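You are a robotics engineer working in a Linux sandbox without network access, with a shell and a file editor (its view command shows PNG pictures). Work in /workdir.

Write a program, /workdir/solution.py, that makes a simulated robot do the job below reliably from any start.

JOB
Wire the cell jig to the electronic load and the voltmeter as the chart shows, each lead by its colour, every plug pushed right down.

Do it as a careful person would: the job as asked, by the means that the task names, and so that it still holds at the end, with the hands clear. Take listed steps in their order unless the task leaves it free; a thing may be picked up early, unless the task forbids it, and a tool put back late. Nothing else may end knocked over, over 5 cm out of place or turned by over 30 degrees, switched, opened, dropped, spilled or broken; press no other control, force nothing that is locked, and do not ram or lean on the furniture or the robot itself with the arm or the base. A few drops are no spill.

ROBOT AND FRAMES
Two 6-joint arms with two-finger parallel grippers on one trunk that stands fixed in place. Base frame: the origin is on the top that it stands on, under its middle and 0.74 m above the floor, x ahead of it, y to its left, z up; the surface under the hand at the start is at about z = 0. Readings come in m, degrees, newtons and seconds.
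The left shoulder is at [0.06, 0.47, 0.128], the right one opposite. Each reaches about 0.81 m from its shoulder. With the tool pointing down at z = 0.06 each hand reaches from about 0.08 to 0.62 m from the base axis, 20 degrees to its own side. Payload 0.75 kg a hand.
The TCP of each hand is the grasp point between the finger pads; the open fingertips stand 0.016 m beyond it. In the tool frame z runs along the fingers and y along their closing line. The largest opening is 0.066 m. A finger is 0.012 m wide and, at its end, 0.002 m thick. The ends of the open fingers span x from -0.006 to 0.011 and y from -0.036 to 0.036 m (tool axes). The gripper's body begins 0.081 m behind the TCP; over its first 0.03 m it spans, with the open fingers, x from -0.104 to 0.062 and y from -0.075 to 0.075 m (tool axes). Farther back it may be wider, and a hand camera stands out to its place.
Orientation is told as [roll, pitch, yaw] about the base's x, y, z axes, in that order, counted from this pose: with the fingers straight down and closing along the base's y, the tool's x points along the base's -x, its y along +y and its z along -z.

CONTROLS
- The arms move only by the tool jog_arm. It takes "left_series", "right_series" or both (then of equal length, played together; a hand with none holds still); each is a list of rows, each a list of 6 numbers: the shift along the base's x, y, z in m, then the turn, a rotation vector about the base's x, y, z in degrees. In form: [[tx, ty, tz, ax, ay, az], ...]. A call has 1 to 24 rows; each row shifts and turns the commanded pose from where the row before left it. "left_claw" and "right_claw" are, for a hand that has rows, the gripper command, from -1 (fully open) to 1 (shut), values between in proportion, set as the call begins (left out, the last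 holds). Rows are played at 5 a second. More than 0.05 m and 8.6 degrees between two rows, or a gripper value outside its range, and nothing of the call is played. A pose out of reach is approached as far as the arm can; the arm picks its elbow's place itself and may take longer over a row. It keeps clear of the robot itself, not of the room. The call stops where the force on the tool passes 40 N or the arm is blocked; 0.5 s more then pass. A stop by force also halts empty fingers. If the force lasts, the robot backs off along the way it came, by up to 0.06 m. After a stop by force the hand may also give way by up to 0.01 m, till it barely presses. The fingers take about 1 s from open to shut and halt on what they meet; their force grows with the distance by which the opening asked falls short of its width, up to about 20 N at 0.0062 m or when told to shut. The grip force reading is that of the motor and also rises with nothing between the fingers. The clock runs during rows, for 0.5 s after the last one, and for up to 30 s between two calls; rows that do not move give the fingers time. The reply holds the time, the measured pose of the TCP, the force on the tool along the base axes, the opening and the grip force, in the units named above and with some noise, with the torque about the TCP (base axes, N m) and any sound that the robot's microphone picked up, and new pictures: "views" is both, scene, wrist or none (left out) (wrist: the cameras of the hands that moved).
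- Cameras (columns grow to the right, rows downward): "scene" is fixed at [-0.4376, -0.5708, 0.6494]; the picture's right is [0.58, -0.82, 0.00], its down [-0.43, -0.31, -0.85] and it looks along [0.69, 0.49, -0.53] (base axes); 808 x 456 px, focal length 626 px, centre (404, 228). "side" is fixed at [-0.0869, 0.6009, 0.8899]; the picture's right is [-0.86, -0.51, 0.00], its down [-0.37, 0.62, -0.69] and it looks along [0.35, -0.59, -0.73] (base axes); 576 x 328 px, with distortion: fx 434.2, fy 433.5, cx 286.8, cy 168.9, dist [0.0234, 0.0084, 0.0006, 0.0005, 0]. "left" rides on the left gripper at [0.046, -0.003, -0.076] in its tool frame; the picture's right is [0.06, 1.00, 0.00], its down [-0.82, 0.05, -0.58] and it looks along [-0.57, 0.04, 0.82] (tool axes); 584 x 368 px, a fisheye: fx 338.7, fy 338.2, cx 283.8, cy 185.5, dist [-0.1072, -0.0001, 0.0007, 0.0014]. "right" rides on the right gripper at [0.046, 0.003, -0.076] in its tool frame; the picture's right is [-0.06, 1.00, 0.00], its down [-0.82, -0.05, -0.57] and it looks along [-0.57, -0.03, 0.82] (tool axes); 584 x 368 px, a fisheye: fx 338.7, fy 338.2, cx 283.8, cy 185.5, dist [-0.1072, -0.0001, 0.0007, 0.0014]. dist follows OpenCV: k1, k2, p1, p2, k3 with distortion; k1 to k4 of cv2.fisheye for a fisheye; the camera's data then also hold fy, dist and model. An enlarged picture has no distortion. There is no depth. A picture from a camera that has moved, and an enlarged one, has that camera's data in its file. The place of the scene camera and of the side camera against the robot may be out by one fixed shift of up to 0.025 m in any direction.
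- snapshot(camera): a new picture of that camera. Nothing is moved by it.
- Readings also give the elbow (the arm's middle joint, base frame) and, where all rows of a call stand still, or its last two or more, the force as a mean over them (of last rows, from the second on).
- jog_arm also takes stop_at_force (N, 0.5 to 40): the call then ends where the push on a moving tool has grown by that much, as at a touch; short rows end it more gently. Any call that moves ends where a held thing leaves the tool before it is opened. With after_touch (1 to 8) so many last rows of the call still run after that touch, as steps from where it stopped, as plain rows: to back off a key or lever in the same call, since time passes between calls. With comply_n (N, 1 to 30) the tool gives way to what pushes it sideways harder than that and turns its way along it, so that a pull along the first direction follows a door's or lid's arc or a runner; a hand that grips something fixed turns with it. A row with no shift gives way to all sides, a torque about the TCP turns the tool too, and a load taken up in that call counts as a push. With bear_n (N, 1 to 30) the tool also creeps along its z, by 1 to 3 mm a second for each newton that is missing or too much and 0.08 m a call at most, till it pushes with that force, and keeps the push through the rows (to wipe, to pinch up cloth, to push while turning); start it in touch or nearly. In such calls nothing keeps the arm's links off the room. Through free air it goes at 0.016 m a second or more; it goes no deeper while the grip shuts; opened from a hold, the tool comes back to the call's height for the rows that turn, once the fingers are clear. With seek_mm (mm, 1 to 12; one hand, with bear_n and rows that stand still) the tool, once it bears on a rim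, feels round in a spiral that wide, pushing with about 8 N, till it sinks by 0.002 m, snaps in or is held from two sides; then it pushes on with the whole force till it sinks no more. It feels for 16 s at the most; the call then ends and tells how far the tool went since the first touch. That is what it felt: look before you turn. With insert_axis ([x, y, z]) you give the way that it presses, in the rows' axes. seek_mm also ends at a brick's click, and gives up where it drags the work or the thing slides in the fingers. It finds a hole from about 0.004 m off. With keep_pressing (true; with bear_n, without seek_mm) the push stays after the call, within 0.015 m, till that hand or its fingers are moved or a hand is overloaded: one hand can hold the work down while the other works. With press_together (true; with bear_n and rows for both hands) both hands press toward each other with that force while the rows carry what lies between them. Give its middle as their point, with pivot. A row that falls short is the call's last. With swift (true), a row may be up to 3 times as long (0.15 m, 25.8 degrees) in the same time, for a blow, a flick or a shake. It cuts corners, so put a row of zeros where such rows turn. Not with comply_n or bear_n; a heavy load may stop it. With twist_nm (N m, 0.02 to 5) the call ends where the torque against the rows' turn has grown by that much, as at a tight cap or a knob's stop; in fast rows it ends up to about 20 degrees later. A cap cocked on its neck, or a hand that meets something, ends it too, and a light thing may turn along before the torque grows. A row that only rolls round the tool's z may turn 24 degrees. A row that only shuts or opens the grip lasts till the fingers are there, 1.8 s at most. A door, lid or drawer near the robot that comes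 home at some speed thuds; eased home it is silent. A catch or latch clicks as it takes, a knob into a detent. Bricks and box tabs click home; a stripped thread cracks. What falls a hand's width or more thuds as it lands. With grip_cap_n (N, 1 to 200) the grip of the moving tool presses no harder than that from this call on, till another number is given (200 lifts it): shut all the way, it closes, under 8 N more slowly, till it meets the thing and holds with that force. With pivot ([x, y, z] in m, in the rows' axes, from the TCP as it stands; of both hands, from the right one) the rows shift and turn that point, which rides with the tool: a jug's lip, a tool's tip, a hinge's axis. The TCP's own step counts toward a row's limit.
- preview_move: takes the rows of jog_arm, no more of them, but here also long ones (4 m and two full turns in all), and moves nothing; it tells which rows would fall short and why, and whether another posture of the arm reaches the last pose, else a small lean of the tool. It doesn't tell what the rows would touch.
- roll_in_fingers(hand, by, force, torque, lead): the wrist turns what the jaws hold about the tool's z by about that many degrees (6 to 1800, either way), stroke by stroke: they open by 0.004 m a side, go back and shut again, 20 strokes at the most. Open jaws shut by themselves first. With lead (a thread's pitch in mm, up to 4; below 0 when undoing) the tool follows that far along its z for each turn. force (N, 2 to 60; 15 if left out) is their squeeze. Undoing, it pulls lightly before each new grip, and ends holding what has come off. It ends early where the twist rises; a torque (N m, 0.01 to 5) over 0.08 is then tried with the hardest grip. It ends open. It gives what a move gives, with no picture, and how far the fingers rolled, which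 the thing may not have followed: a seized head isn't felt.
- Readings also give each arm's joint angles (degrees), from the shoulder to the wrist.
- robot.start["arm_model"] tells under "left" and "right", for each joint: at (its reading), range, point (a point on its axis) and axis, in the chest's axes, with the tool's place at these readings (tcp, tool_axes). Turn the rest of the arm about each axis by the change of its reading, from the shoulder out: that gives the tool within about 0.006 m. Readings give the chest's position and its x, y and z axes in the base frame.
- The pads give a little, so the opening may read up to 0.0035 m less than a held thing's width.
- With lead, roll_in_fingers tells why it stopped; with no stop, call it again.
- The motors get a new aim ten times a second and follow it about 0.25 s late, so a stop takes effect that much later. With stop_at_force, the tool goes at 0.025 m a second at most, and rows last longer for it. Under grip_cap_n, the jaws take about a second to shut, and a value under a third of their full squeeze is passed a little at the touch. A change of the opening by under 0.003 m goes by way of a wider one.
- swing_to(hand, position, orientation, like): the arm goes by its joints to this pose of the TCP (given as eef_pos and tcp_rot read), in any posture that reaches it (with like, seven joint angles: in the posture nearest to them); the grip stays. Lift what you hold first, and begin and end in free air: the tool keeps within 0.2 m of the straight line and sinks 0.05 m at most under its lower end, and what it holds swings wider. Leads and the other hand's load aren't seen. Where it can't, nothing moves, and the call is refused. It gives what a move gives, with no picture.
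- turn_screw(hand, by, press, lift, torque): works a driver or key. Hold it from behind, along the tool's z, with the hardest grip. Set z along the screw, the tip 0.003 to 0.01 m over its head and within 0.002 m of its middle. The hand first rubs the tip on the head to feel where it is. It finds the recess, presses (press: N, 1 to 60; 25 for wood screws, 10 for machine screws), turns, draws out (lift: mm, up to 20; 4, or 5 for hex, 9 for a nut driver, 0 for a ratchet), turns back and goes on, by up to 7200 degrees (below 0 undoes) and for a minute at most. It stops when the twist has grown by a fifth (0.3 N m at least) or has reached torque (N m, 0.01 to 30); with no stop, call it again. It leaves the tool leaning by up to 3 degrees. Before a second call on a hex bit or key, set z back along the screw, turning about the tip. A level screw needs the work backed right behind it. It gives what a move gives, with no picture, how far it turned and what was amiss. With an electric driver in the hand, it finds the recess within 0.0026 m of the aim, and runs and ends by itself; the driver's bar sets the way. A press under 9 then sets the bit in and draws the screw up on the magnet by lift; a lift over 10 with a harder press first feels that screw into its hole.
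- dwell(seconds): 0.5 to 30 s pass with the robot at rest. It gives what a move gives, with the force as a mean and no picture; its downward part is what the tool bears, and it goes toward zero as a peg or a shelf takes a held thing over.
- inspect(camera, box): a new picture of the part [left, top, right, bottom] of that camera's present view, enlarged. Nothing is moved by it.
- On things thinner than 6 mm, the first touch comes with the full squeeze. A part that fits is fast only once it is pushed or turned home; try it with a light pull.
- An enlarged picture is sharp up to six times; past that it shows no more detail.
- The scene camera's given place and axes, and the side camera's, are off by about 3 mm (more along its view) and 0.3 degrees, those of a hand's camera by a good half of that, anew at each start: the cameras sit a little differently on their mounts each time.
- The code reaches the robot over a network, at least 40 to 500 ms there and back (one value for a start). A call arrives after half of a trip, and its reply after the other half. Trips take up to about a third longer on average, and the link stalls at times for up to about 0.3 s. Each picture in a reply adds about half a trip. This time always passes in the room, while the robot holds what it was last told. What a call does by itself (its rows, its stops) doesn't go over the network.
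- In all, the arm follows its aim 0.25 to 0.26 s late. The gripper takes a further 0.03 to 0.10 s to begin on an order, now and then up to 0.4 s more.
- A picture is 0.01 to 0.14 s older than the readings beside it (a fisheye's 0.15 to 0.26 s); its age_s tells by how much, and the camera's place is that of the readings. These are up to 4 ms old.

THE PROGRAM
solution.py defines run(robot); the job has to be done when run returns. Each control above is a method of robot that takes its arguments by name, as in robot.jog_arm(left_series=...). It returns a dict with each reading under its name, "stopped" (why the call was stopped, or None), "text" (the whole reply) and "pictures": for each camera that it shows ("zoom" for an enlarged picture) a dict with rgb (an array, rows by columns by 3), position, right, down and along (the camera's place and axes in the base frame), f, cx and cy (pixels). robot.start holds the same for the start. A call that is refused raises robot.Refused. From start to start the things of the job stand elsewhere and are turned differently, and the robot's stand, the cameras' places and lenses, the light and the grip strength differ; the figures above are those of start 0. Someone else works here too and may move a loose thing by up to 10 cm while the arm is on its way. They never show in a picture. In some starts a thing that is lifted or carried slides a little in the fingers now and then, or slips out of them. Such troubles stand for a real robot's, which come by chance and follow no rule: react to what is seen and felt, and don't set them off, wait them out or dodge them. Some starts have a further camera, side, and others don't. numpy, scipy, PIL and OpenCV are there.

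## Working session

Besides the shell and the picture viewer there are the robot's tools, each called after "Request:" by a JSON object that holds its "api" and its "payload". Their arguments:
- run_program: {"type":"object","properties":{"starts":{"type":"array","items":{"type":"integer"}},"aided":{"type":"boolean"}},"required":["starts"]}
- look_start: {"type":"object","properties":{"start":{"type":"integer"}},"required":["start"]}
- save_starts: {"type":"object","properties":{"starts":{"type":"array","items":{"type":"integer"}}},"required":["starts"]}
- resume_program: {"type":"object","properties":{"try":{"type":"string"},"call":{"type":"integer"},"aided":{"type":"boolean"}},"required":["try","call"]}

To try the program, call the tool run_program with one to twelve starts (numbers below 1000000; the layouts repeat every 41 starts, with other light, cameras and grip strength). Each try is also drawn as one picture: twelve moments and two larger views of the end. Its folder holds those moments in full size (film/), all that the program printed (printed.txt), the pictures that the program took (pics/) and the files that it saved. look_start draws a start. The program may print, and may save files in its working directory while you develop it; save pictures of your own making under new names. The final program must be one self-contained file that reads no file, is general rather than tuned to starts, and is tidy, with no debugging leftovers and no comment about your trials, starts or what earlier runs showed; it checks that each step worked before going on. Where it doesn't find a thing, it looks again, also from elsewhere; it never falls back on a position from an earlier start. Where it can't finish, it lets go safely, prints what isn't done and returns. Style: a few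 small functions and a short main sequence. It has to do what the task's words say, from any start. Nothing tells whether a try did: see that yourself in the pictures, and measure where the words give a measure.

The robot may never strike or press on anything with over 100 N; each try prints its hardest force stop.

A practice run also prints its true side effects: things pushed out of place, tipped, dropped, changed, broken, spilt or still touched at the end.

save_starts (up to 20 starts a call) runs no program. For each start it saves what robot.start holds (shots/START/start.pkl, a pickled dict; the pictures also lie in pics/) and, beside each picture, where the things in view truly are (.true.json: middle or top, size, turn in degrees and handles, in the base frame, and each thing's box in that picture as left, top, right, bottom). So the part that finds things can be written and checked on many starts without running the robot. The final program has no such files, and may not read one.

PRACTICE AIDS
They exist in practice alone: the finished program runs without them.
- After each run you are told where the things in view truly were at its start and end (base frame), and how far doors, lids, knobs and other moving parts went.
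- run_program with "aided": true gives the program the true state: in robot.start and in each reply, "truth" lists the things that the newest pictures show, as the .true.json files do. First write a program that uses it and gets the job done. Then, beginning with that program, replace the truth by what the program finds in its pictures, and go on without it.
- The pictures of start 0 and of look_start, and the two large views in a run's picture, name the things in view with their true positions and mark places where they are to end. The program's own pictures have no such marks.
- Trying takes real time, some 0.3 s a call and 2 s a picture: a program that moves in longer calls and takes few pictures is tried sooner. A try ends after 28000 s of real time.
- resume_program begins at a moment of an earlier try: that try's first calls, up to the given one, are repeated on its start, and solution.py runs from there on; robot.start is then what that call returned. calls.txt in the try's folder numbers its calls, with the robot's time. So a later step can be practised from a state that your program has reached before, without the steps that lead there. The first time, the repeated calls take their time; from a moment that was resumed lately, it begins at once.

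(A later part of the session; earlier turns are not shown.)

```bash
cd /workdir && cat src/d_bench.py src/e_plan.py
```

```text
# ---------------------------------------------------------------- the bench

# The chart joins the two sockets that are ringed in the same colour. The inner sockets come first.
COLOURS = ("black", "blue", "red", "yellow")
# Name, height, width, distance between the sockets, and their colours from left to right.
BOXES = (("load", 0.046, 0.15, 0.05, ("red", "black")),
         ("jig", 0.034, 0.19, 0.044, ("red", "yellow", "blue", "black")),
         ("voltmeter", 0.04, 0.12, 0.05, ("blue", "yellow")))
BOX_DEPTH, FRONT_TO_SOCKETS = 0.128, 0.024
LYING = BODY[2] / 2
WIDE, NEAR, HELD = (100, 0, 468, 368), (150, 0, 420, 270), (160, 0, 400, 240)  # parts of a hand camera's view


def level(place, azimuth=0):
    return Pose(np.array(place, float), about("z", azimuth))


@dataclass(eq=False)
class Box:
    """Its pose is that of the middle of its row of sockets."""
    name: str
    height: float
    width: float
    spacing: float
    colours: tuple
    pose: Pose = None


@dataclass(eq=False)
class Socket:
    box: Box
    colour: str
    plugged: bool = False

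    @property
    def offset(self):
        index = self.box.colours.index(self.colour)
        return np.array([0, ((len(self.box.colours) - 1) / 2 - index) * self.box.spacing, 0])

    @property
    def place(self):
        return self.box.pose.to_base(self.offset)

    def __str__(self):
        return f"the {self.colour} socket of the {self.box.name}"


class Bench:
    """The arms, and what is known of the things they work on."""

    def __init__(self, robot):
        self.arms = [Arm(robot, "left"), Arm(robot, "right")]
        self.boxes = [Box(*entry) for entry in BOXES]
        self.sockets = [Socket(box, colour) for box in self.boxes for colour in box.colours]
        self.loose = {colour: [] for colour in COLOURS}

    def free(self, colour):
        return [socket for socket in self.sockets if socket.colour == colour and not socket.plugged]

    def obstacles(self):
        """Rounded blocks as (pose, half sizes, rounding): robot, boxes, chart and seated plugs."""
        blocks = [(level([0, 0, 0]), [0, 0, 0.09], 0.05),
                  (Pose(0.125 * UP, about("y", -18)), [0, 0, 0.5], 0.03)]
        blocks += [(level(arm.shoulder * [1, 1, 0]), [0, 0, 0.13], 0.07) for arm in self.arms]
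        blocks += [(box.pose @ level([BOX_DEPTH / 2 - FRONT_TO_SOCKETS, 0, -box.height]),
                    [BOX_DEPTH / 2, box.width / 2, box.height], 0) for box in self.boxes]
        blocks += [(self.boxes[1].pose @ level([0.24, 0, 0]), [0.1, 1, 0.24], 0)]
        return blocks + [(level(socket.place), [0, 0, 0.05], 0.009) for socket in self.sockets if socket.plugged]


def above(arm, pose, height=0.0):
    """The pose raised by that height. Where the arm cannot lean back so far up there, it leans less."""
    options = [Pose(pose.p + height * UP, pose.R @ about("y", -less)) for less in range(0, 41, 4)]
    return next((option for option in options if arm.margin(option) > 3), max(options, key=arm.margin))


def lookout(arm, x, y):
    """A pose from which the hand camera has a wide view of the bench round that place."""
    place = [np.clip(x + 0.03, 0.1, 0.3), arm.side * np.clip(arm.side * y, 0.08, 0.33), 0.34]
    return above(arm, Pose(np.array(place), tool_axes(0, 106)))


def rise(arm, height=0.17):
    if arm.aim.p[2] < height - 0.01:
        arm.move(above(arm, arm.aim, height - arm.aim.p[2]))


def park(arm):
    """Rise clear of the leads and go to the arm's own side."""
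    home = lookout(arm, 0.17, arm.side)
    if np.linalg.norm(arm.aim.p - home.p) > 0.02:
        rise(arm)
        arm.move(home)


def bring(bench, arm, *goals, opening=None):
    """Send one arm somewhere, with the other one out of its way."""
    for other in bench.arms:
        if other is not arm:
            park(other)
    arm.move(*goals, opening=opening)


def overviews(bench, likely):
    """Pictures of the bench from above, from all over. Places on the list `likely`, which may grow, come first."""
    others = [(x, y) for x in (0.17, 0.27, 0.07) for y in (0.16, -0.16, -0.04, 0.04, 0.3, -0.3)]
    while others:
        x, y = (likely or others).pop(0)[:2]
        arm = bench.arms[int(y < 0)]
        rise(arm)
        bring(bench, arm, lookout(arm, x, y), opening=FULL_OPENING)
        yield arm.look(WIDE)


def locate_boxes(bench, view, boxes):
    """Place those of the boxes whose free rings show in their pattern; gives the boxes placed."""
    plane = level([0.35, view.eye.p[1], 0.04])
    rings = {colour: [ring.p for ring in sightings(view, RingShape, colour, plane, 0.22, least=0.8)
                      if abs(ring.p[2] - plane.p[2]) < 0.05] for colour in COLOURS}
    placed = []
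    for box in boxes:
        seen = [(socket, view.onto(place, box.height)) for socket in bench.sockets
                if socket.box is box and not socket.plugged for place in rings[socket.colour]]
        pairs = [((left.offset - right.offset)[1], heading(a - b) - 90, left, a)
                 for (left, a), (right, b) in itertools.combinations(seen, 2) if left is not right
                 and abs(np.linalg.norm(a - b) / (left.offset - right.offset)[1] - 1) < 0.15 and abs(heading(a - b) - 90) < 35]
        if pairs:
            _, turn, socket, place = max(pairs, key=lambda pair: pair[0])
            box.pose = level(place, turn) @ level(-socket.offset)
            placed.append(box)
            note("box", box.name, mm(box.pose.p), "%.0f" % turn, len(pairs))  #dev
    return placed


def find_boxes(bench, boxes):
    """Find the boxes from above, then measure each from nearby."""
    missing = list(boxes)
    for view in overviews(bench, []):
        placed = locate_boxes(bench, view, missing)
        missing = [box for box in missing if box not in placed]
        if not missing:
            break
    else:
        raise Setback(f"the {missing[0].name} is nowhere to be seen")
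    for box in reversed(boxes):
        arm = bench.arms[int(box.pose.p[1] < 0)]
        bring(bench, arm, above(arm, Pose(box.pose.p - [0.05, 0, 0], tool_axes(0, 95)), 0.15))
        locate_boxes(bench, arm.look(WIDE), [box])


def loose_plugs(bench, view, colour):
    """The plugs of one colour that show in an overview and are not in a socket."""
    plugs = []
    for plug in sightings(view, PlugShape, colour, level([0.22, view.eye.p[1], LYING]), 0.3, least=0.45):
        seated = any(np.linalg.norm(view.onto(plug.p, socket.place[2] + 0.015) - socket.place) < 0.035
                     for socket in bench.sockets if socket.plugged)
        if not seated and has_cable(view, colour, plug):
            plugs.append(level(view.onto(plug.p, LYING), heading(plug.R[:, 0])))
    return plugs


def find_plugs(bench, colour):
    """Look for the loose plugs of one lead, and note the others that come into view."""
    seen, likely = {each: [] for each in COLOURS}, [plug.p for plug in bench.loose[colour]]
    for view in overviews(bench, likely):
        before = len(seen[colour])
        for each in filter(bench.free, COLOURS):
            seen[each] += [plug for plug in loose_plugs(bench, view, each)
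                           if all(np.linalg.norm(plug.p - other.p) > 0.07 for other in seen[each])]
        if len(seen[colour]) >= len(bench.free(colour)):
            break
        if len(seen[colour]) > before and not likely:
            likely.append(seen[colour][0].to_base([-0.42, 0, 0]))
    for each, plugs in seen.items():
        unseen = [old for old in bench.loose[each] if all(np.linalg.norm(old.p - new.p) > 0.12 for new in plugs)]
        bench.loose[each] = (plugs + (unseen if each != colour else []))[:len(bench.free(each))]
    note("plugs", colour, *[mm(p.p) + " %.0f" % heading(p.R[:, 0]) for p in seen[colour]])  #dev
    return sorted(bench.loose[colour], key=lambda plug: -plug.p[1])


# ---------------------------------------------------------------- planning

FINGERTIP = 0.016
# Balls (x, y, z, radius in the tool frame) that cover the nearly shut fingers, and the rest of the hand.
FINGER_BALLS = [(0, side * y, z, radius) for side in (-1, 1) for y, z, radius in
                ((0.016, 0.01, 0.005), (0.021, -0.015, 0.009), (0.026, -0.04, 0.013), (0.03, -0.065, 0.017))]
HAND_BALLS = ([(0, y, -0.096, 0.02) for y in np.linspace(-0.057, 0.057, 5)]
              + [(0.046, 0, -0.088, 0.018), (-0.05, 0, -0.11, 0.025), (-0.082, 0, -0.112, 0.03),
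                 (0, 0, -0.14, 0.04), (0, 0, -0.2, 0.04)])
BALLS = np.array(FINGER_BALLS + HAND_BALLS)
LEANS = {126: 0, 121: 0.3, 116: 0.9}  # pitches of the hand from which a plug can be stood up, and their cost
STEEP = {100: 6, 85: 6.3}  # pitches that only serve to lay the plug somewhere better


def grip_pose(pitch, yaw=0, roll=0):
    """The pose of the TCP in the frame of the plug that it grips."""
    axes = about("z", yaw) @ about("x", roll) @ tool_axes(180, pitch)
    return Pose(-0.002 * UP - FINGERTIP * axes[:, 2], axes)


def upright(ring, azimuth, height, back=0.0):
    """A plug that stands with its tip so high over a ring, for a hand that points toward the azimuth."""
    axes = swing(UP, ring.R[:, 2]) @ about("z", azimuth + 180) @ about("y", 90)
    return Pose(ring.p + axes @ [-TIP - height, 0, back], axes)


def strain(obstacles, arm, pose):
    """The cost of a pose: it grows near joint limits and near obstacles."""
    margin = arm.margin(pose)
    if margin < 0:
        return np.inf
    centres = pose.to_base(BALLS[:, :3])
    centres = np.r_[centres, np.linspace(centres[-1], arm.elbow_at(arm.angles(pose)), 6)[1:]]
    radii = np.r_[BALLS[:, 3], [0.035] * 5]
    gaps = [(centres[:, 2] - radii)[len(FINGER_BALLS):].min()]
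    for block, half, rounding in obstacles:
        beyond = np.abs(block.to_local(centres)) - half
        gaps.append((np.linalg.norm(beyond.clip(0), axis=1) + beyond.max(axis=1).clip(None, 0) - radii).min() - rounding)
    return max(0, 1 - margin / 12) ** 2 * 2 + np.sum(((0.018 - np.array(gaps)).clip(0) / 0.01) ** 2)


def best_grip(obstacles, arm, plug):
    """The cheapest grip on a lying plug, as (cost, pitch, yaw, roll)."""
    options = [(cost + (yaw / 20) ** 2 + (roll / 14) ** 2, pitch, yaw + flip, roll)
               for pitch, cost in (LEANS | STEEP).items() for flip in ((0, 180) if pitch in STEEP else (0,))
               for yaw in range(-24, 25, 8) for roll in range(-14, 15, 7)]
    best = (np.inf, 0, 0, 0)
    for cost, *style in sorted(options):
        if cost < best[0]:
            pose = plug @ grip_pose(*style)
            if arm.margin(pose.shifted(0.04 * UP)) > 0:
                best = min(best, (cost + strain(obstacles, arm, pose), *style))
    return best


def best_approach(obstacles, arm, socket, grip):
    """The cheapest way for the hand to point at a socket, as (cost, azimuth). A straight wrist is avoided."""
    def cost(azimuth):
        poses = [upright(level(socket.place), azimuth, *stage) @ grip for stage in ((-0.017, 0), (0.04, 0.09))]
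        bend = min(arm.angles(pose)[4] for pose in poses)
        room = min(np.linalg.norm((pose.p - HAND * pose.R[:, 2] - arm.shoulder)[:2]) for pose in poses)
        return (sum(strain(obstacles, arm, pose) for pose in poses) + (azimuth / 70) ** 2
                + (max(0, 35 - bend) / 15) ** 2 + (max(0, 0.19 - room) / 0.04) ** 2)
    return min((cost(azimuth), azimuth) for azimuth in range(-110, 111, 5))


def best_arm(bench, plug, socket):
    """The arm that takes the plug to the socket most easily, as (cost, arm)."""
    obstacles, options = bench.obstacles(), []
    for arm in bench.arms:
        cost, pitch, *_ = best_grip(obstacles, arm, plug)
        options.append((cost + (min(best_approach(obstacles, arm, socket, grip_pose(pitch))[0], 7) if pitch in LEANS else 1), arm))
    return min(options, key=lambda option: option[0])


def towed(plug, socket):
    """Where a plug will lie once the other end of its lead has been carried to the socket."""
    away = (plug.p - socket.place) * [1, 1, 0]
    slack = TOWING_LENGTH - np.linalg.norm(away)
    return plug if slack > 0 else level(plug.p + slack * unit(away), heading(away))


TOWING_LENGTH = 0.35


def next_job(bench, colour):
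    """Which end of the lead to do now, as (arm, plug, socket)."""
    plugs, sockets = find_plugs(bench, colour), bench.free(colour)
    if not plugs:
        raise Setback(f"no loose {colour} plug is to be seen")
    if len(plugs) < len(sockets):
        sockets = [sockets[int(plugs[0].R[1, 0] < 0)]]
    ends, options = list(zip(plugs, sockets)), []
    for (plug, socket), (other_plug, other_socket) in zip(ends, reversed(ends)):
        cost, arm = best_arm(bench, plug, socket)
        first = cost  #dev
        if other_socket is not socket:
            cost += 0.7 * min(best_arm(bench, towed(other_plug, socket), other_socket)[0], 10)
            cost += ((np.linalg.norm(other_plug.p - socket.place) - 0.3) / 0.1) ** 2
        options.append((cost, arm, plug, socket))
        note("  option", socket, arm.name, "%.1f %.1f" % (first, cost))  #dev
    return min(options, key=lambda option: option[0])[1:]


def best_spot(bench, arm, colour, grip):
    """A pose on the bench where the held plug can be laid down, and taken up well again."""
    obstacles, here = bench.obstacles(), arm.pose.p
    ends = [socket.place for socket in bench.sockets if socket.colour == colour and socket.plugged]
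    anchor = (ends + [plug.p for plug in bench.loose[colour]] + [here * [1, -1, 1]])[0]
    others = [plug.p for plugs in bench.loose.values() for plug in plugs]
    best = (np.inf, None)
    for x, y, turn in itertools.product(np.arange(0.1, 0.34, 0.03), np.arange(-0.33, 0.34, 0.03), range(-40, 41, 20)):
        spot = level([x, y, LYING], heading([x, y] - anchor[:2]) + turn)
        cost = ((turn / 40) ** 2 + 4 * np.linalg.norm(spot.p - here) + ((np.linalg.norm(spot.p - anchor) - 0.3) / 0.05) ** 4
                + sum(3 for other in others if np.linalg.norm(spot.p - other) < 0.06))
        if cost < best[0]:
            cost += strain(obstacles, arm, spot @ grip) + min(strain(obstacles, each, spot @ grip_pose(126)) for each in bench.arms)
            best = min(best, (cost, spot), key=lambda option: option[0])
    return best[1]
```

```bash
cd /workdir && cat src/f_work.py src/z_dev.py; cat build.py; cat dev/ed.py dev/S.py dev/show.py dev/brief.sh dev/part.sh
```

```text
# ---------------------------------------------------------------- handling

GRIP_OPENING = 0.03
CAMERA = np.array([0.046, 0, -0.076])  # in the tool frame
PIN_LENGTH = TIP - BODY[0] / 2


def holding(arm):
    return 0.0105 < arm.width < 0.0145


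def sight_lying(arm, box, colour, plug, span):
    """Measure a plug on the bench. Its roll is left out: the fingers will square it."""
    pin = (plug := track(arm.look(box), PlugShape, colour, plug, span, least=0.35)).R[:, 0]
    note("   lying q%.2f" % plug.q, mm(plug.p), angles(plug), "fingertip at", mm(plug.to_local(arm.pose.to_base([0, 0, FINGERTIP]))), "F", arm.force, true_plug(colour, plug.p))  #dev
    return Pose(plug.p, about("z", heading(pin)) @ about("y", -np.degrees(np.arcsin(pin[2]))))


def sight_held(arm, view, colour, grip, settled=False):
    """Measure the plug in the fingers; gives the pose of the TCP in the plug's frame.

    Clutter behind the pin spoils the measure, so a settled grip is kept unless the plug has plainly slid.
    """
    if not holding(arm):
        raise Setback(f"the {colour} plug is not in the fingers")
    last = arm.pose @ grip.inverse()
    plug, agreement = fit(view, PlugShape, colour, last, (0.7, 1, 0.03, 0.1, 0.1, 1) if settled else (0.7, 2, 3, 0.1, 5, 2))
    slid, better = max((fit(view, PlugShape, colour, Pose(last.p, last.R @ about("y", pitch)), (5, 2, 3, 0.1, 8, 2))
                        for pitch in (0, -8, 8)), key=lambda item: item[1])
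    if better > agreement + (0.12 if settled else 0.03):
        plug, agreement = slid, better
    note_fit(view, PlugShape, plug, 0, agreement)  #dev
    if agreement < 0.12:
        raise Setback(f"the {colour} plug sits badly in the fingers")
    grip = plug.inverse() @ arm.pose
    grip.q = agreement  #dev
    return grip


def pick_up(bench, arm, colour, plug):
    """Close in on a lying plug, measuring it at each stage, and lift it. Gives the grip and its pitch."""
    cost, *style = best_grip(bench.obstacles(), arm, plug)
    note(" pick", arm.name, colour, "cost %.1f" % cost, style)  #dev
    bring(bench, arm, above(arm, plug @ grip_pose(*style), 0.1), opening=FULL_OPENING)
    plug = sight_lying(arm, WIDE, colour, plug, 0.06)
    cost, *style = best_grip(bench.obstacles(), arm, Pose(plug.p * [1, 1, 0] + LYING * UP, plug.R))
    note("  replan cost %.1f" % cost, style)  #dev
    if cost > 30:
        raise Setback(f"no room to grip the {colour} plug")
    grip = grip_pose(*style)
    for height, opening in ((0.045, 0.04), (0.016, GRIP_OPENING)):
        arm.steer(above(arm, plug @ grip, height), opening=opening)
        plug = sight_lying(arm, NEAR, colour, plug, 0.02)
    for _ in range(3):
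        arm.steer(plug @ grip, step=0.008)
        plug = sight_lying(arm, NEAR, colour, plug, 0.015)
        miss = plug.to_local(arm.pose.to_base(FINGERTIP * UP)) - grip.to_base(FINGERTIP * UP)
        if np.all(np.abs(miss) < [0.003, 0.005, 0.002]):
            break
    if np.any(np.abs(miss) > [0.006, 0.008, 0.005]):
        raise Setback(f"the fingers did not get round the {colour} plug")
    arm.grip(0)
    note("  closed w %.1f miss" % (arm.width * 1000), mm(miss))  #dev
    if not holding(arm):
        raise Setback(f"no clean grip on the {colour} plug")
    bench.loose[colour] = [other for other in bench.loose[colour] if np.linalg.norm(other.p - plug.p) > 0.08]
    arm.move(arm.aim.shifted(0.025 * UP), above(arm, arm.aim, 0.09), step=0.02)
    grip = sight_held(arm, arm.look(HELD), colour, grip_pose(style[0]).shifted(miss * [1, 0, 1]))
    note("  held", show_grip(grip))  #dev
    return grip, style[0]


def show_grip(grip): return "q%.2f tip" % grip.q + mm(grip.to_base(FINGERTIP * UP)) + " " + angles(Pose(0, grip.R @ tool_axes(180, 126).T))  #dev
def lay_down(bench, arm, colour, grip):
    """Lay the held plug on a free part of the bench."""
    spot = best_spot(bench, arm, colour, grip)
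    note(" lay down at", mm(spot.p), angles(spot))  #dev
    rise(arm, 0.11)
    arm.move(above(arm, spot @ grip, 0.08), above(arm, spot @ grip, 0.025))
    arm.steer((spot @ grip).shifted(0.003 * UP), step=0.008)
    bench.loose[colour].append(spot)


class Insertion:
    """Steers a held plug into a socket by the hand camera."""

    def __init__(self, arm, socket, grip, azimuth):
        self.arm, self.socket, self.grip, self.azimuth = arm, socket, grip, azimuth
        self.ring = level(socket.place)
        self.off = self.height = np.inf  # of the pin's tip: from the socket's axis, and over the panel
        self.beyond = 0.0  # how much farther from the camera the tip is than it looks

    def sight_line(self):
        """The direction from the camera to the tip, in the plug's frame."""
        return unit([TIP, 0, 0] - self.grip.to_base(CAMERA))

    def goal(self, height, back=0.0):
        return upright(self.ring, self.azimuth, height, back) @ self.grip.shifted(-self.beyond * self.sight_line())

    def glide(self, height, short=0.0):
        """The pose at that height in which the camera sees the tip so far short of the hole."""
        down, _, back = self.sight_line()
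        return self.goal(height, short - height * back / max(down, 0.28))

    def measure(self, span=0.0, box=HELD):
        """Look at ring and plug. Without a span to search in, both are expected where they were."""
        view = self.arm.look(box)
        self.grip = sight_held(self.arm, view, self.socket.colour, self.grip, settled=not span)
        self.ring = track(view, RingShape, self.socket.colour, self.ring, span,
                          slack=None if span else (3, 3, 3, 0.3, 0.3, 1), least=0.5 if span else 0.3)
        plug = self.arm.pose @ self.grip.inverse()
        tip = self.ring.to_local(plug.to_base([TIP, 0, 0] + self.beyond * self.sight_line()))
        self.off, self.height = np.hypot(*tip[:2]), tip[2]
        A = upright(self.ring, self.azimuth, 0).R @ about("y", -90) @ about("z", 180)  #dev
        note("   ins q%.2f" % self.ring.q, "tip", mm(self.ring.R @ tip @ A), "tilt", np.degrees(plug.R[:, 0] @ A)[:2], "held", show_grip(self.grip), "F", self.arm.force, true_plug(self.socket.colour, plug.p))  #dev

    def approach(self, bench):
        """Carry the plug to where the ring comes into view; where it does not, look from farther off."""
        for height in (0.04, 0.07, 0.1):
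            bring(bench, self.arm, self.glide(height))
            with suppress(Setback):
                self.measure(span=0.12, box=WIDE)
                self.socket.box.pose = self.socket.box.pose.shifted((self.ring.p - self.socket.place) * [1, 1, 0])
                return
        raise Setback(f"could not line the plug up with {self.socket}")

    def enter(self):
        """Set the pin into the hole. A touch on the panel beside it tells where the tip really is."""
        for _ in range(5):
            self.arm.steer(self.glide(0.012, short=0.016))
            self.measure(span=0.02)
            for height in (0.007, 0.003, 0.0025, 0.002, 0.002):
                self.arm.steer(self.goal(height), step=0.012)
                self.measure()
                if self.height < 0.0005 or (self.off < 0.0013 and self.height < 0.0055):
                    break
            for depth in (0.004, 0.008):
                self.arm.steer(self.goal(-depth), step=0.004)
                self.measure()
                if self.height < -0.0035:
                    return
                if self.height > -0.0012:
                    break
            self.beyond = np.clip(self.beyond + 0.7 * min(self.height, 0.001) / self.sight_line()[0], -0.003, 0.003)
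            note("  on the panel; beyond", mm(self.beyond))  #dev
            self.arm.move(self.arm.aim.shifted(0.016 * UP))
        raise Setback(f"the pin did not find {self.socket}")

    def push(self):
        """Push until the plug snaps home or will go no farther, then take the push off."""
        arm, down = self.arm, -self.ring.R[:, 2]
        trail, pressed = arm.aim.p - arm.pose.p, 0.0
        with suppress(Setback):
            for _ in range(10):
                arm.move(arm.aim.shifted(0.004 * down), step=0.0025)
                pressed = (arm.aim.p - arm.pose.p - trail) @ down
                if "snap" in arm.heard or pressed > 0.022 or arm.force[2] > 27:
                    break
            note("  pushed", mm(pressed), arm.force, arm.heard)  #dev
            arm.move(arm.aim.shifted(-(pressed + 0.003) * down), step=0.008)
        self.measure()
        return self.height < 0.0012 - PIN_LENGTH

    def seat(self):
        """Push the plug right down, with a fresh grip if need be."""
        for _ in range(3):
            if self.push():
                return
            self.arm.grip(GRIP_OPENING)
            self.grip = self.grip.shifted(-0.002 * UP - self.grip.to_base(FINGERTIP * UP))
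            self.arm.steer(self.goal(self.height), step=0.004)
            self.arm.grip(0)
        raise Setback(f"the plug did not go home in {self.socket}")

    def leave(self):
        self.arm.grip(0.028)
        self.arm.steer(self.goal(0.005, 0.025))
        self.arm.move(self.goal(0.06, 0.07), step=0.025)


def plug_in(bench, colour):
    """Take one end of a lead to its socket, or at least to where it can be gripped for that."""
    arm, plug, socket = next_job(bench, colour)
    grip = insertion = None
    try:
        grip, pitch = pick_up(bench, arm, colour, plug)
        cost, azimuth = best_approach(bench.obstacles(), arm, socket, grip)
        note(" insert", socket, "cost %.1f az %d" % (cost, azimuth))  #dev
        if pitch in STEEP or cost > 12:
            raise Setback(f"the {colour} plug has to be laid down and gripped anew")
        insertion = Insertion(arm, socket, grip, azimuth)
        insertion.approach(bench)
        insertion.enter()
        insertion.seat()
        socket.plugged = True
        note("DONE", socket)  #dev
    except Setback as setback:  #dev
        note("SETBACK", setback)  #dev
    finally:
        if insertion and insertion.height < -0.008:
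            insertion.leave()
        else:
            with suppress(Setback):
                if grip and holding(arm):
                    lay_down(bench, arm, colour, grip)
            arm.grip(GRIP_OPENING)
        rise(arm)


def run(robot):
    bench = Bench(robot)
    for arm in sorted(bench.arms, key=lambda arm: -abs(arm.pose.p[1])):
        park(arm)
    find_boxes(bench, bench.boxes)
    for colour in COLOURS:
        for _ in range(5):
            if _STATE["setbacks"] >= 3: break  #dev
            if bench.free(colour):
                try:
                    plug_in(bench, colour)
                except Setback as setback:
                    note("SETBACK", setback)  #dev
                    break
    for arm in bench.arms:
        park(arm)
    for socket in bench.sockets:
        if not socket.plugged:
            print(f"Not done: {socket} has no plug.")
import json as _json, time as _time
np.set_printoptions(precision=1, suppress=True, linewidth=250)
_LOG = {}
_STATE = dict(setbacks=0, calls=0, t=0.0, truth=[])
def _file(name):
    if name not in _LOG: _LOG[name] = open(name, "w")
    return _LOG[name]
def note(*a, level=1):
    s = " ".join(str(x) for x in a); _STATE["setbacks"] += s.startswith("SETBACK")
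    print("%4d %6.1f %s" % (_STATE["calls"], _STATE["t"], s), file=_file("log2.txt"), flush=True)
    if level == 1: print("%4d %6.1f %s" % (_STATE["calls"], _STATE["t"], s), file=_file("log.txt"), flush=True)
def mm(v): return "[" + " ".join("%.1f" % (1000 * x) for x in np.ravel(v)) + "]"
def angles(pose): return "ypr[%.0f %.1f %.1f]" % tuple(Rotation.from_matrix(pose.R).as_euler("ZYX", degrees=True))
def note_move(arm, r, n):
    odd = r["stopped"] or r.get("heard") or abs(arm.angles(arm.pose) - arm.joints).max() > 20 or "short" in r["text"]
    note("    mv", arm.name[0], n, mm(arm.pose.p), "trail", mm(arm.pose.p - arm.aim.p), "F", arm.force, "w %.1f" % (1000 * arm.width), "q", arm.joints.round().astype(int), *(["!!", r["stopped"], r.get("heard"), [l for l in r["text"].split("\n") if "short" in l]] if odd else []), level=1 if odd else 2)
    print(_json.dumps(dict(n=_STATE["calls"], arm=arm.name, aim=arm.angles(arm.aim).tolist(), q=arm.angles(arm.pose).tolist(), F=arm.force.tolist(), M=r[arm.name + "_moment"])), file=_file("moves.jsonl"), flush=True)
def note_look(arm): pass
def note_fit(view, shape, pose, contrast, agreement):
    print(_json.dumps(dict(n=_STATE["calls"], eye=view.eye.p.tolist(), shape=shape.__name__, p=pose.p.tolist(), R=pose.R.tolist(), c=float(contrast), q=float(agreement))), file=_file("fits.jsonl"), flush=True)
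def true_plug(colour, near):
    T = [t for t in _STATE["truth"] if t["name"] == colour + " banana plug"]
    if not T: return ""
    t = min(T, key=lambda t: np.linalg.norm(np.subtract(t["centre"], near)))
    return "TRUE %s tilt %s" % (t["centre"], t.get("tilt"))
class _Spy:
    def __init__(s, robot): s._r = robot; s.start = robot.start; s.Refused = robot.Refused
    def __getattr__(s, name):
        def call(**k):
            r = getattr(s._r, name)(**k); _STATE["calls"] += 1; _STATE["t"] = r.get("t", _STATE["t"])
            if r.get("truth"): _STATE["truth"] = r["truth"]
            return r
        return call
_run = run
def run(robot):
    t0 = _time.time()
    try: _run(_Spy(robot))
    finally: note("END wall %.0f cpu %.0f" % (_time.time() - t0, _time.process_time()))
import glob,sys
final=len(sys.argv)>1 and sys.argv[1]=='final'
s=''.join(open(f).read() for f in sorted(glob.glob('/workdir/src/[a-y]_*.py')))
if final: s=''.join(l for l in s.splitlines(True) if not l.rstrip().endswith('#dev'))
else:
    for x in sys.argv[1:]: s+='\n\n'+open(x).read()
    s+='\n\n'+open('/workdir/src/z_dev.py').read()
open('/workdir/solution.py','w').write(s); compile(s,'solution.py','exec'); print(s.count('\n'),'lines')
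def edit(name,*pairs):
    import glob
    p=glob.glob(f'/workdir/src/{name}_*.py')[0]; s=open(p).read()
    for pr in pairs:
        if len(pr)==2:
            assert s.count(pr[0])==1,(s.count(pr[0]),pr[0]); s=s.replace(*pr)
        else:
            assert s.count(pr[0])==1,(s.count(pr[0]),pr[0]); a=s.index(pr[0]); b=s.index(pr[1],a+1) if pr[1] else len(s); s=s[:a]+pr[2]+s[b:]
    open(p,'w').write(s)
import glob,json,cv2,numpy as np
np.set_printoptions(precision=4, suppress=True, linewidth=200)
for _f in sorted(glob.glob('/workdir/src/[a-y]_*.py')): exec(compile(open(_f).read(),_f,'exec'))
def load(path):
    d=json.load(open(path.replace('.png','.json'))); d['rgb']=cv2.imread(path)[...,::-1]; return View(d)
BGR=dict(red=(0,0,255),yellow=(0,255,255),blue=(255,80,0),black=(255,255,255))
def draw(im,v,shape,pose,col=(0,255,0),k=1):
    X,N,m=shape.outline(pose.to_local(v.eye.p))
    for q in v.pixel(pose.to_base(X)):
        if abs(q).max()<5000: cv2.circle(im,tuple(np.round(((q+.5)*k-.5)*16).astype(int).tolist()),10,col,-1,cv2.LINE_AA,4)
def note(*a,**k): pass
note_fit=note_move=note_look=true_plug=note
def mm(v): return "[" + " ".join("%.1f" % (1000 * x) for x in np.ravel(v)) + "]"
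def angles(pose): return "ypr[%.0f %.1f %.1f]" % tuple(Rotation.from_matrix(pose.R).as_euler("ZYX", degrees=True))
def pics(run):
    calls=[int(l.split()[0]) for l in open(f'/workdir/runs/{run}/calls.txt') if 'inspect' in l]
    files=sorted(glob.glob(f'/workdir/runs/{run}/pics/*_zoom.png'),key=lambda f:int(f.split('/')[-1].split('_')[0]))
    return dict(zip(calls[::-1],files[::-1]))
def fits(run): return [json.loads(l) for l in open(f'/workdir/runs/{run}/fits.jsonl')]
import sys
from S import *
from mont import mont
run=sys.argv[1]; F=[json.loads(l) for l in open(f'/workdir/runs/{run}/fits.jsonl')]
off=0; scale=0.7; cols=4; ns=[]
for a in sys.argv[2:]:
    if a[0]=='s': scale=float(a[1:])
    elif a[0]=='c': cols=int(a[1:])
    elif a[0]=='o': off=int(a[1:])
    else: ns.append(int(a))
ims=[]
for n in ns:
    v=load(pics(run)[n+off]); im=v.rgb[...,::-1].astype(np.uint8).copy()
    for f in F:
        if f['n']==n: draw(im,v,globals()[f['shape']],Pose(np.array(f['p']),np.array(f['R'])))
    ims.append(im)
mont(ims,min(cols,len(ims)),'/workdir/dev/v/a.png',ns,scale)
for d in /workdir/runs/$1_start*; do echo "== $(basename $d)"; grep -E "${2:-SETBACK|END|!! stop|short|DONE|panel|lay down}" $d/log.txt | sed 's/  */ /g; s/ (the readings.*//; s/the \([a-z]*\) socket of the/\1/' | cut -c1-${3:-230}; done
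awk -v a=$2 -v b=$3 '$1>=a && $1<=b' /workdir/runs/$1/log${4:-}.txt | sed 's/  */ /g; s/\[ /[/g' | cut -d' ' -f2,4- | cut -c1-200
```

```bash
cd /workdir && ls runs | tail -20; ls runs/011_start6*; cat runs/011_start6*/log.txt | sed 's/  */ /g' | cut -c1-220 | head -90
```

```text
005_start1
006_start1
007_start1
008_start0
008_start14
008_start23
008_start26
008_start39
008_start4
008_start6
008_start9
009_start0
009_start1
010_start1
010_start6
010_start7
011_start1
011_start6
011_start7
011_start8
calls.txt
film
film.png
fits.jsonl
log.txt
log2.txt
moves.jsonl
pics
printed.txt
solution.py
 4 5.4 box load [398.9 206.0 46.0] 0 1
 4 5.4 box jig [400.2 8.9 34.0] 1 1
 7 9.1 box voltmeter [379.1 -200.0 40.0] -5 1
 9 11.4 box voltmeter [390.3 -192.2 40.0] -7 1
 12 16.6 box jig [397.9 15.6 34.0] 0 6
 14 18.7 box load [400.7 213.9 46.0] -0 1
 19 26.1 plugs black [253.3 267.3 7.0] 96 [334.7 -129.6 7.0] -86
 19 26.1 option the black socket of the load left 0.2 0.5
 19 26.1 option the black socket of the jig left 0.3 0.7
 19 26.1 pick left black cost 0.0 [126, 0, 0]
 22 32.4 lying q0.78 [255.4 279.9 1.3] ypr[96 -1.7 -0.8] fingertip at [-7.1 3.4 108.1] F [-1.7 4.7 1.7] TRUE [0.259, 0.287, 0.007] tilt 90
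 22 32.4 replan cost 0.0 [126, 0, 0]
 24 34.4 lying q0.78 [254.3 282.3 1.9] ypr[96 -1.8 0.8] fingertip at [-1.3 0.8 43.1] F [-0.2 -0.6 4.2] TRUE [0.259, 0.287, 0.007] tilt 90
 26 35.8 lying q0.73 [254.3 283.4 2.8] ypr[96 -1.2 0.7] fingertip at [-0.8 1.1 13.0] F [-0.9 0.3 4. ] TRUE [0.259, 0.287, 0.007] tilt 90
 28 37.3 lying q0.44 [254.3 283.3 3.7] ypr[97 -0.8 -0.9] fingertip at [-0.1 -1.6 -2.5] F [-0.1 -1.9 3.6] TRUE [0.259, 0.287, 0.007] tilt 90
 29 39.0 closed w 12.9 miss [-0.1 -1.7 -0.5]
 31 40.9 held q0.49 tip[-0.2 0.9 -4.6] ypr[-0 -0.7 0.0]
 31 40.9 insert the black socket of the load cost 0.2 az 0
 33 45.3 ins q1.00 tip [-73.1 -5.0 45.2] tilt [0.7 2.1] held q0.51 tip[0.4 0.7 -3.8] ypr[0 -0.4 0.0] F [ 2.5 -8.4 -3.2] TRUE [0.331, 0.189, 0.118] tilt 4
 35 47.1 ins q0.80 tip [-38.1 -0.6 12.5] tilt [ 0.2 -0.3] held q0.40 tip[0.2 0.2 -3.9] ypr[0 -0.6 0.0] F [-1.4 -1.1 4.2] TRUE [0.365, 0.195, 0.086] tilt 3
 37 49.0 ins q0.90 tip [-0.5 0.1 2.6] tilt [-0.1 0. ] held q0.35 tip[0.4 0.9 -3.9] ypr[0 -0.7 0.0] F [-4.4 5.6 2.8] TRUE [0.402, 0.196, 0.077] tilt 3
 39 50.6 ins q0.90 tip [1.3 -2.6 -0.1] tilt [ 0.5 -0.3] held q0.33 tip[0.4 1.0 -3.9] ypr[0 -0.7 0.0] F [-1.4 -1.6 5.1] TRUE [0.403, 0.194, 0.074] tilt 3
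 39 50.6 on the panel; beyond [-0.1]
 42 53.2 ins q0.88 tip [-38.6 1.6 15.1] tilt [1.4 0.3] held q0.37 tip[0.7 1.7 -5.4] ypr[0 -1.9 0.0] F [ 4.4 -6.9 -4.1] TRUE [0.365, 0.198, 0.089] tilt 3
 44 55.1 ins q0.96 tip [-1.4 2.6 6.6] tilt [-1.2 -0.5] held q0.43 tip[0.2 0.6 -3.9] ypr[0 -0.7 0.0] F [-4.5 5.6 1.4] TRUE [0.402, 0.199, 0.081] tilt 2
 46 56.3 ins q0.93 tip [1.7 -1.3 4.1] tilt [-0.1 -0. ] held q0.34 tip[0.5 0.3 -3.9] ypr[0 -0.7 -0.0] F [ 0.8 -0.1 4.2] TRUE [0.404, 0.195, 0.079] tilt 3
 48 57.7 ins q0.90 tip [0.3 -0.8 2.5] tilt [-0.1 -0.2] held q0.32 tip[0.2 0.6 -3.9] ypr[0 -0.7 -0.0] F [0.2 2.7 2.3] TRUE [0.402, 0.195, 0.077] tilt 3
 50 59.1 ins q0.90 tip [0.4 -1.4 -0.6] tilt [ 0.4 -0.1] held q0.29 tip[0.3 0.7 -3.9] ypr[0 -0.7 -0.0] F [-3.1 2.1 9.6] TRUE [0.402, 0.195, 0.074] tilt 3
 50 59.1 on the panel; beyond [-1.0]
 53 61.7 ins q0.88 tip [-38.4 1.2 14.9] tilt [1. 0.1] held q0.38 tip[0.9 1.1 -5.0] ypr[-0 -1.5 -0.0] F [ 5. -7.4 -4.2] TRUE [0.366, 0.197, 0.089] tilt 3
 55 63.6 ins q0.95 tip [-2.4 2.8 5.7] tilt [-0.1 -0.1] held q0.33 tip[0.4 0.3 -5.0] ypr[-0 -1.5 -0.0] F [-4.4 6.1 2.1] TRUE [0.403, 0.198, 0.08] tilt 2
 57 64.8 ins q0.90 tip [0.4 -0.7 2.6] tilt [0.1 0. ] held q0.33 tip[0.5 0.7 -5.0] ypr[-0 -1.5 -0.0] F [-4.5 6.1 3. ] TRUE [0.405, 0.195, 0.077] tilt 2
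 59 66.4 ins q0.89 tip [3.9 -2.7 0.6] tilt [ 4.1 -0.3] held q0.43 tip[0.9 0.7 -4.3] ypr[-0 -5.0 -0.0] F [-0.6 -2.1 6.8] TRUE [0.405, 0.194, 0.074] tilt 3
 59 66.4 on the panel; beyond [-0.3]
 62 68.9 ins q0.78 tip [-37.4 2.2 14.9] tilt [-4.4 0. ] held q0.41 tip[0.5 1.3 -4.5] ypr[-0 -0.9 -0.0] F [ 5.2 -7.6 -4.6] TRUE [0.368, 0.198, 0.088] tilt 2
 64 70.7 ins q0.96 tip [-1.8 -0.2 7.6] tilt [-0. -0.3] held q0.36 tip[0.5 0.5 -4.5] ypr[-0 -0.9 -0.0] F [-3.9 6.6 1.8] TRUE [0.402, 0.196, 0.082] tilt 3
 66 72.0 ins q0.91 tip [0.2 -1.0 3.7] tilt [0.1 0. ] held q0.34 tip[0.7 0.7 -4.5] ypr[-0 -0.9 -0.0] F [-1.5 0.9 3.6] TRUE [0.404, 0.195, 0.078] tilt 3
 68 73.7 ins q0.90 tip [2.2 -2.4 0.0] tilt [ 0.7 -0.2] held q0.33 tip[0.5 0.9 -4.5] ypr[-0 -0.9 -0.0] F [0.1 2.8 8.6] TRUE [0.405, 0.194, 0.074] tilt 4
 68 73.7 on the panel; beyond [-0.2]
 71 76.2 ins q0.89 tip [-38.4 0.6 15.1] tilt [-0.1 0.2] held q0.38 tip[0.5 0.8 -5.1] ypr[-0 -0.8 -0.0] F [ 4.6 -7.4 -5.4] TRUE [0.366, 0.197, 0.089] tilt 3
 73 78.0 ins q0.96 tip [-0.8 2.0 4.9] tilt [ 0.1 -0.4] held q0.31 tip[0.4 0.4 -5.1] ypr[-0 -0.8 -0.0] F [-4.6 6. 1.9] TRUE [0.403, 0.198, 0.079] tilt 3
 75 79.2 ins q0.92 tip [-0.3 -1.1 3.8] tilt [-0.1 0.2] held q0.33 tip[0.2 0.5 -5.1] ypr[-0 -0.8 -0.0] F [-4.6 6.2 2.2] TRUE [0.404, 0.195, 0.078] tilt 3
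 77 80.8 ins q0.90 tip [0.8 -1.7 -0.0] tilt [ 0.6 -0.4] held q0.29 tip[0.6 0.8 -5.1] ypr[-0 -0.8 -0.1] F [-1.8 -0.1 6.8] TRUE [0.404, 0.195, 0.074] tilt 3
 77 80.8 on the panel; beyond [-0.3]
 78 82.1 SETBACK the pin did not find the black socket of the load
 78 82.1 lay down at [160.0 120.0 6.9] ypr[125 0.0 0.0]
 89 102.1 plugs black [330.7 -114.0 7.0] -102 [144.9 110.3 7.0] 165
 89 102.1 option the black socket of the load left 0.2 0.7
 89 102.1 option the black socket of the jig left 0.7 0.8
 89 102.1 pick left black cost 0.0 [126, 0, 0]
 91 105.8 lying q0.79 [145.8 120.9 4.3] ypr[167 7.8 -0.9] fingertip at [-15.8 7.9 102.5] F [ 0.3 -1.4 4.7] TRUE [0.147, 0.128, 0.008] tilt 84
 91 105.8 replan cost 0.0 [126, 0, 0]
 93 107.6 lying q0.83 [147.1 122.8 6.7] ypr[167 7.7 0.6] fingertip at [-4.9 2.3 38.5] F [ 3.6 -8.7 -1.8] TRUE [0.147, 0.128, 0.008] tilt 84
 95 109.1 lying q0.84 [147.0 123.4 7.1] ypr[167 7.6 2.0] fingertip at [-1.5 0.5 15.7] F [0.2 0.7 2.6] TRUE [0.147, 0.128, 0.008] tilt 84
 97 110.7 lying q0.65 [147.1 124.0 8.2] ypr[167 4.5 1.8] fingertip at [-0.1 0.8 -3.0] F [ 0.5 -0.1 3.7] TRUE [0.147, 0.128, 0.008] tilt 84
 98 112.4 closed w 12.9 miss [-0.1 0.9 -1.0]
 100 114.2 held q0.48 tip[-0.0 1.1 -3.5] ypr[-0 0.2 -0.0]
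 100 114.2 insert the black socket of the load cost 0.2 az 0
 102 118.1 ins q0.93 tip [-84.2 0.2 43.8] tilt [-1.4 1.6] held q0.45 tip[0.0 0.5 -2.6] ypr[0 2.6 -0.0] F [ 2. -9.8 -3. ] TRUE [0.322, 0.194, 0.116] tilt 2
 104 120.0 ins q0.80 tip [-43.5 -0.4 9.8] tilt [-0.1 -0.1] held q0.45 tip[-0.5 0.4 -3.2] ypr[0 2.9 -0.0] F [-2.1 0.8 2.7] TRUE [0.36, 0.195, 0.083] tilt 2
 106 121.9 ins q0.96 tip [1.0 0.6 5.8] tilt [-0.1 -0. ] held q0.43 tip[-0.3 0.7 -3.2] ypr[-0 2.9 -0.0] F [-4. 5.4 3. ] TRUE [0.404, 0.196, 0.08] tilt 2
 108 123.1 ins q0.97 tip [2.0 -1.4 4.6] tilt [ 0.3 -0.4] held q0.46 tip[-0.7 0.6 -3.2] ypr[-0 2.9 -0.1] F [ 0.3 -0.5 3.6] TRUE [0.405, 0.195, 0.079] tilt 2
 110 124.4 ins q0.90 tip [-0.1 -0.6 1.5] tilt [-0.2 0.3] held q0.40 tip[-0.2 0.5 -3.2] ypr[-0 2.9 -0.1] F [-0.2 4.3 3. ] TRUE [0.402, 0.195, 0.076] tilt 2
 112 125.9 ins q0.88 tip [-0.5 -0.4 -1.9] tilt [0.2 0.4] held q0.34 tip[-0.3 0.6 -3.2] ypr[-0 2.9 -0.1] F [-3.2 0. 6.4] TRUE [0.402, 0.195, 0.073] tilt 2
 114 127.3 ins q0.88 tip [-0.7 -0.0 -6.1] tilt [ 0.5 -0.1] held q0.34 tip[-1.1 0.7 -3.2] ypr[0 2.9 -0.1] F [-3.6 0.9 7.8] TRUE [0.402, 0.196, 0.067] tilt 2
 117 130.9 mv l 2 [383.0 196.7 63.7] trail [-1.2 1.2 6.2] F [-6.4 4. 11.7] w 12.9 q [ -60 13 128 88 46 -131] !! None snap []
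 117 130.9 pushed [1.8] [-6.4 4. 11.7] snap
 119 131.8 ins q0.60 tip [0.5 0.2 -17.0] tilt [0.6 0.7] held q0.31 tip[-0.4 0.7 -3.2] ypr[1 2.9 -0.1] F [-1. 0.5 3.5] TRUE [0.403, 0.196, 0.058] tilt 1
 119 131.8 DONE the black socket of the load
 126 141.6 plugs black [330.0 -111.6 7.0] -101
 126 141.6 option the black socket of the jig left 0.6 0.6
 126 141.6 pick left black cost 0.4 [126, 8, 7]
 129 148.0 lying q0.70 [337.3 -138.6 12.3] ypr[-95 -4.8 3.7] fingertip at [-23.5 -5.1 89.1] F [-5.2 11.3 0.4] TRUE [0.336, -0.135, 0.007] tilt 90
 129 148.0 replan cost 0.6 [126, 8, 7]
 131 150.0 lying q0.75 [337.0 -134.6 11.1] ypr[-96 -5.1 3.0] fingertip at [7.9 2.8 45.3] F [ 1.6 -1.5 3.8] TRUE [0.336, -0.135, 0.007] tilt 90
 133 151.6 lying q0.75 [337.8 -132.8 11.5] ypr[-96 -4.5 4.0] fingertip at [3.6 -2.7 13.1] F [0. 0.4 4.1] TRUE [0.336, -0.135, 0.007] tilt 90
 135 153.1 lying q0.55 [337.8 -132.8 10.8] ypr[-95 -4.6 0.1] fingertip at [0.5 1.1 -0.7] F [-7.4 12.3 2.5] TRUE [0.336, -0.135, 0.007] tilt 90
 136 154.7 closed w 12.9 miss [0.5 1.1 1.3]
 138 156.6 held q0.48 tip[1.2 -0.2 -2.7] ypr[1 -0.9 -0.0]
 138 156.6 insert the black socket of the jig cost 0.3 az 0
 142 162.4 ins q0.59 tip [-138.2 -2.6 63.3] tilt [0.1 2.3] held q0.43 tip[0.3 1.2 -2.5] ypr[0 -0.7 0.0] F [ 1.8 -14.3 -2.9] TRUE [0.265, -0.046, 0.121] tilt 4
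 144 165.0 ins q0.77 tip [-38.7 3.0 12.5] tilt [ 0.1 -0.2] held q0.40 tip[0.5 0.4 -2.5] ypr[0 -0.8 0.0] F [-2.7 8. 1.6] TRUE [0.362, -0.039, 0.074] tilt 3
 146 166.9 ins q0.89 tip [-0.6 -0.7 3.0] tilt [0.1 0.1] held q0.31 tip[0.3 0.5 -2.5] ypr[0 -0.8 0.0] F [-4.5 12.6 2.1] TRUE [0.399, -0.042, 0.065] tilt 3
 148 168.5 ins q0.90 tip [0.2 -3.3 -0.1] tilt [0.2 0.2] held q0.35 tip[0.2 0.7 -2.5] ypr[0 -0.8 0.0] F [-0.3 -6.4 7.3] TRUE [0.4, -0.044, 0.062] tilt 3
 148 168.5 on the panel; beyond [-0.2]
 151 171.0 ins q0.79 tip [-38.8 1.9 7.1] tilt [-0.4 0.7] held q0.39 tip[-0.1 1.1 -2.6] ypr[0 -0.6 0.0] F [ 4.2 -15.4 -3.9] TRUE [0.362, -0.04, 0.069] tilt 3
 153 172.8 ins q0.97 tip [-0.2 1.6 14.5] tilt [ 0.3 -0.9] held q0.39 tip[0.4 0.7 -2.6] ypr[0 -0.6 0.0] F [-3.5 12.5 1.9] TRUE [0.4, -0.039, 0.077] tilt 3
 155 174.0 ins q0.97 tip [-0.0 -3.0 6.7] tilt [ 0.1 -0.5] held q0.41 tip[-0.1 0.7 -2.6] ypr[0 -0.6 0.1] F [ 0.8 -1.2 3.6] TRUE [0.4, -0.044, 0.069] tilt 3
 157 175.3 ins q0.90 tip [-0.6 0.8 -0.3] tilt [0.1 0.4] held q0.31 tip[-0.6 0.8 -2.6] ypr[0 -0.7 0.1] F [-0.9 4.7 3.2] TRUE [0.399, -0.04, 0.062] tilt 3
 159 176.6 ins q0.89 tip [-0.9 -0.4 -2.1] tilt [-0.2 0.5] held q0.31 tip[0.2 0.8 -2.6] ypr[0 -0.7 0.1] F [-5.8 14. 4.8] TRUE [0.399, -0.042, 0.06] tilt 3
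```

View /workdir/start0/pics/000_scene.png

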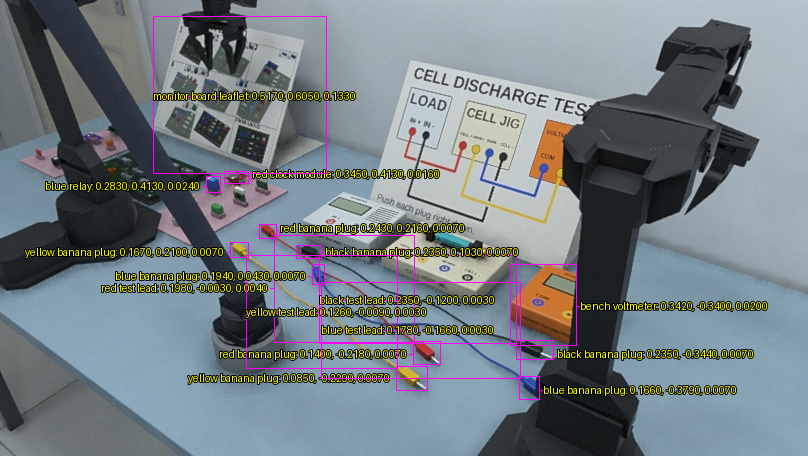

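```bash
cd /workdir && cat > solution.py <<'E'
import numpy as np
def run(robot):
    r=robot.start
    print(r['text'][:600])
    r=robot.jog_arm(left_series=[[0]*6]*2,bear_n=20,seek_mm=5,insert_axis=[0,0,-1])
    print(r['text'][:1500])
    r=robot.inspect(camera='left',box=[160,0,400,240])
    print([t for t in r['truth'] if t['name']=='black banana plug'])
E
sed -n 30,45p runs/011_start6/calls.txt | cut -c1-200
```

```text
30 40.9 s jog_arm
31 41.0 s inspect
32 45.3 s jog_arm
33 45.5 s inspect
34 47.1 s jog_arm
35 47.3 s inspect
36 49.0 s jog_arm
37 49.1 s inspect
38 50.6 s jog_arm
39 50.8 s inspect
40 52.0 s jog_arm
41 53.2 s jog_arm
42 53.4 s inspect
43 55.1 s jog_arm
44 55.2 s inspect
45 56.3 s jog_arm
```

Request:
{"api": "resume_program", "payload": {"try": "011_start6", "call": 39, "aided": true}}

```text
start 6: the program ran to its end; ended at 61 s after 2 calls; force stops 0; side effects: black test plug is still touched; picture: runs/012_start6/film.png
truly, at the start (base frame, m): red test lead middle [0.261, 0.17, 0.003]; red banana plug middle [0.284, 0.392, 0.007], turned -103.0 degrees; red banana plug middle [0.238, -0.053, 0.007], turned -103.0 degrees; black test lead middle [0.3, 0.069, 0.003]; black banana plug middle [0.259, 0.287, 0.007], turned 140.0 degrees; black banana plug middle [0.34, -0.15, 0.007], turned 143.0 degrees; yellow test lead middle [0.183, -0.051, 0.003]; yellow banana plug middle [0.224, 0.169, 0.007], turned -108.0 degrees; yellow banana plug middle [0.142, -0.271, 0.007], turned -109.0 degrees; blue test lead middle [0.301, -0.026, 0.004]; blue banana plug middle [0.337, 0.187, 0.007], turned 103.0 degrees; blue banana plug middle [0.325, -0.245, 0.007], turned -46.0 degrees; bench voltmeter middle [0.435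, -0.197, 0.02], turned -89.0 degrees; cell test jig middle [0.442, 0.025, 0.029], turned -90.0 degrees; electronic load middle [0.445, 0.22, 0.023], turned -91.0 degrees; wiring chart middle [0.627, -0.011, 0.133], turned -90.0 degrees
truly, at the end (base frame, m): red test lead middle [0.263, 0.169, 0.003]; red banana plug middle [0.283, 0.392, 0.007], turned 108.0 degrees; red banana plug middle [0.238, -0.053, 0.007], turned -92.0 degrees; black test lead middle [0.366, 0.063, 0.047]; black banana plug middle [0.402, 0.196, 0.058], turned 179.0 degrees; black banana plug middle [0.337, -0.129, 0.007], turned -19.0 degrees; yellow test lead middle [0.183, -0.051, 0.003]; yellow banana plug middle [0.224, 0.169, 0.007], turned -108.0 degrees; yellow banana plug middle [0.142, -0.271, 0.007], turned -109.0 degrees; blue test lead middle [0.322, -0.027, 0.004]; blue banana plug middle [0.341, 0.195, 0.007], turned -169.0 degrees; blue banana plug middle [0.326, -0.248, 0.007], turned -11.0 degrees; electronic load middle [0.445, 0.22, 0.023], turned -91.0 degrees; cell test jig middle [0.442, 0.025, 0.029], turned -90.0 degrees; cell sensing card middle [0.383, 0.483, 0.026], turned -90.0 degrees; cell sensing card middle [0.445, 0.483, 0.026], turned 90.0 degrees
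1.93 times; it has an f, cx and cy of its own
t: 60.6
left_eef_pos: [0.3832, 0.1974, 0.0634]
left_tcp_rot: [-2.2, -55.1, 1.3]
left_force: [0.2, 0.9, 0.4]
left_mean force: [-1.51, 0.33, 10.85]
left_moment: [0.07, -0.05, -0.04]
left_width: 0.0129
left_grip_force: 26.2
left_joint angles: [59.3, 12.2, 0.0, 128.3, -87.7, 44.1, 130.6]
left_elbow: [0.122, 0.3649, 0.409]
right_eef_pos: [0.2, -0.3287, 0.344]
right_tcp_rot: [0.5, 11.9, 0.0]
right_force: [-1.2, -1.3, -2.1]
right_mean force: [1.55, 1.35, 1.02]
right_moment: [-0.06, -0.01, -0.04]
right_width: 0.0661
right_grip_force: 0.1
right_joint angles: [37.6, -20.7, 0.0, 89.3, 8.8, 120.4, 41.5]
right_elbow: [0.0202, -0.5009, 0.43]
left joints allow a turn about the tool's z of: [300.0, -40.0]
the left tool went since the first touch: [-0.0023, 0.0029, -0.0172]
chest position: [-0.0001, -0.0, 0.128]
chest axes: [[1.0, 0.0, 0.0], [0.0, 1.0, 0.0], [0.0, 0.0, 1.0]]
heard: snap
stopped in row 2 (left hand): it sank and bears again, or is held from two sides; the commanded pose is now the measured one
[{'name': 'black banana plug', 'centre': [0.402, 0.196, 0.058], 'size': [0.014, 0.014, 0.057], 'yaw': 179.0, 'tilt': 3, 'foot_top_z': [0.029, 0.087]}, {'name': 'black banana plug', 'centre': [0.337, -0.129, 0.007], 'size': [0.014, 0.014, 0.057], 'yaw': -19.0, 'tilt': 90, 'foot_top_z': [0.0, 0.014]}]
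```

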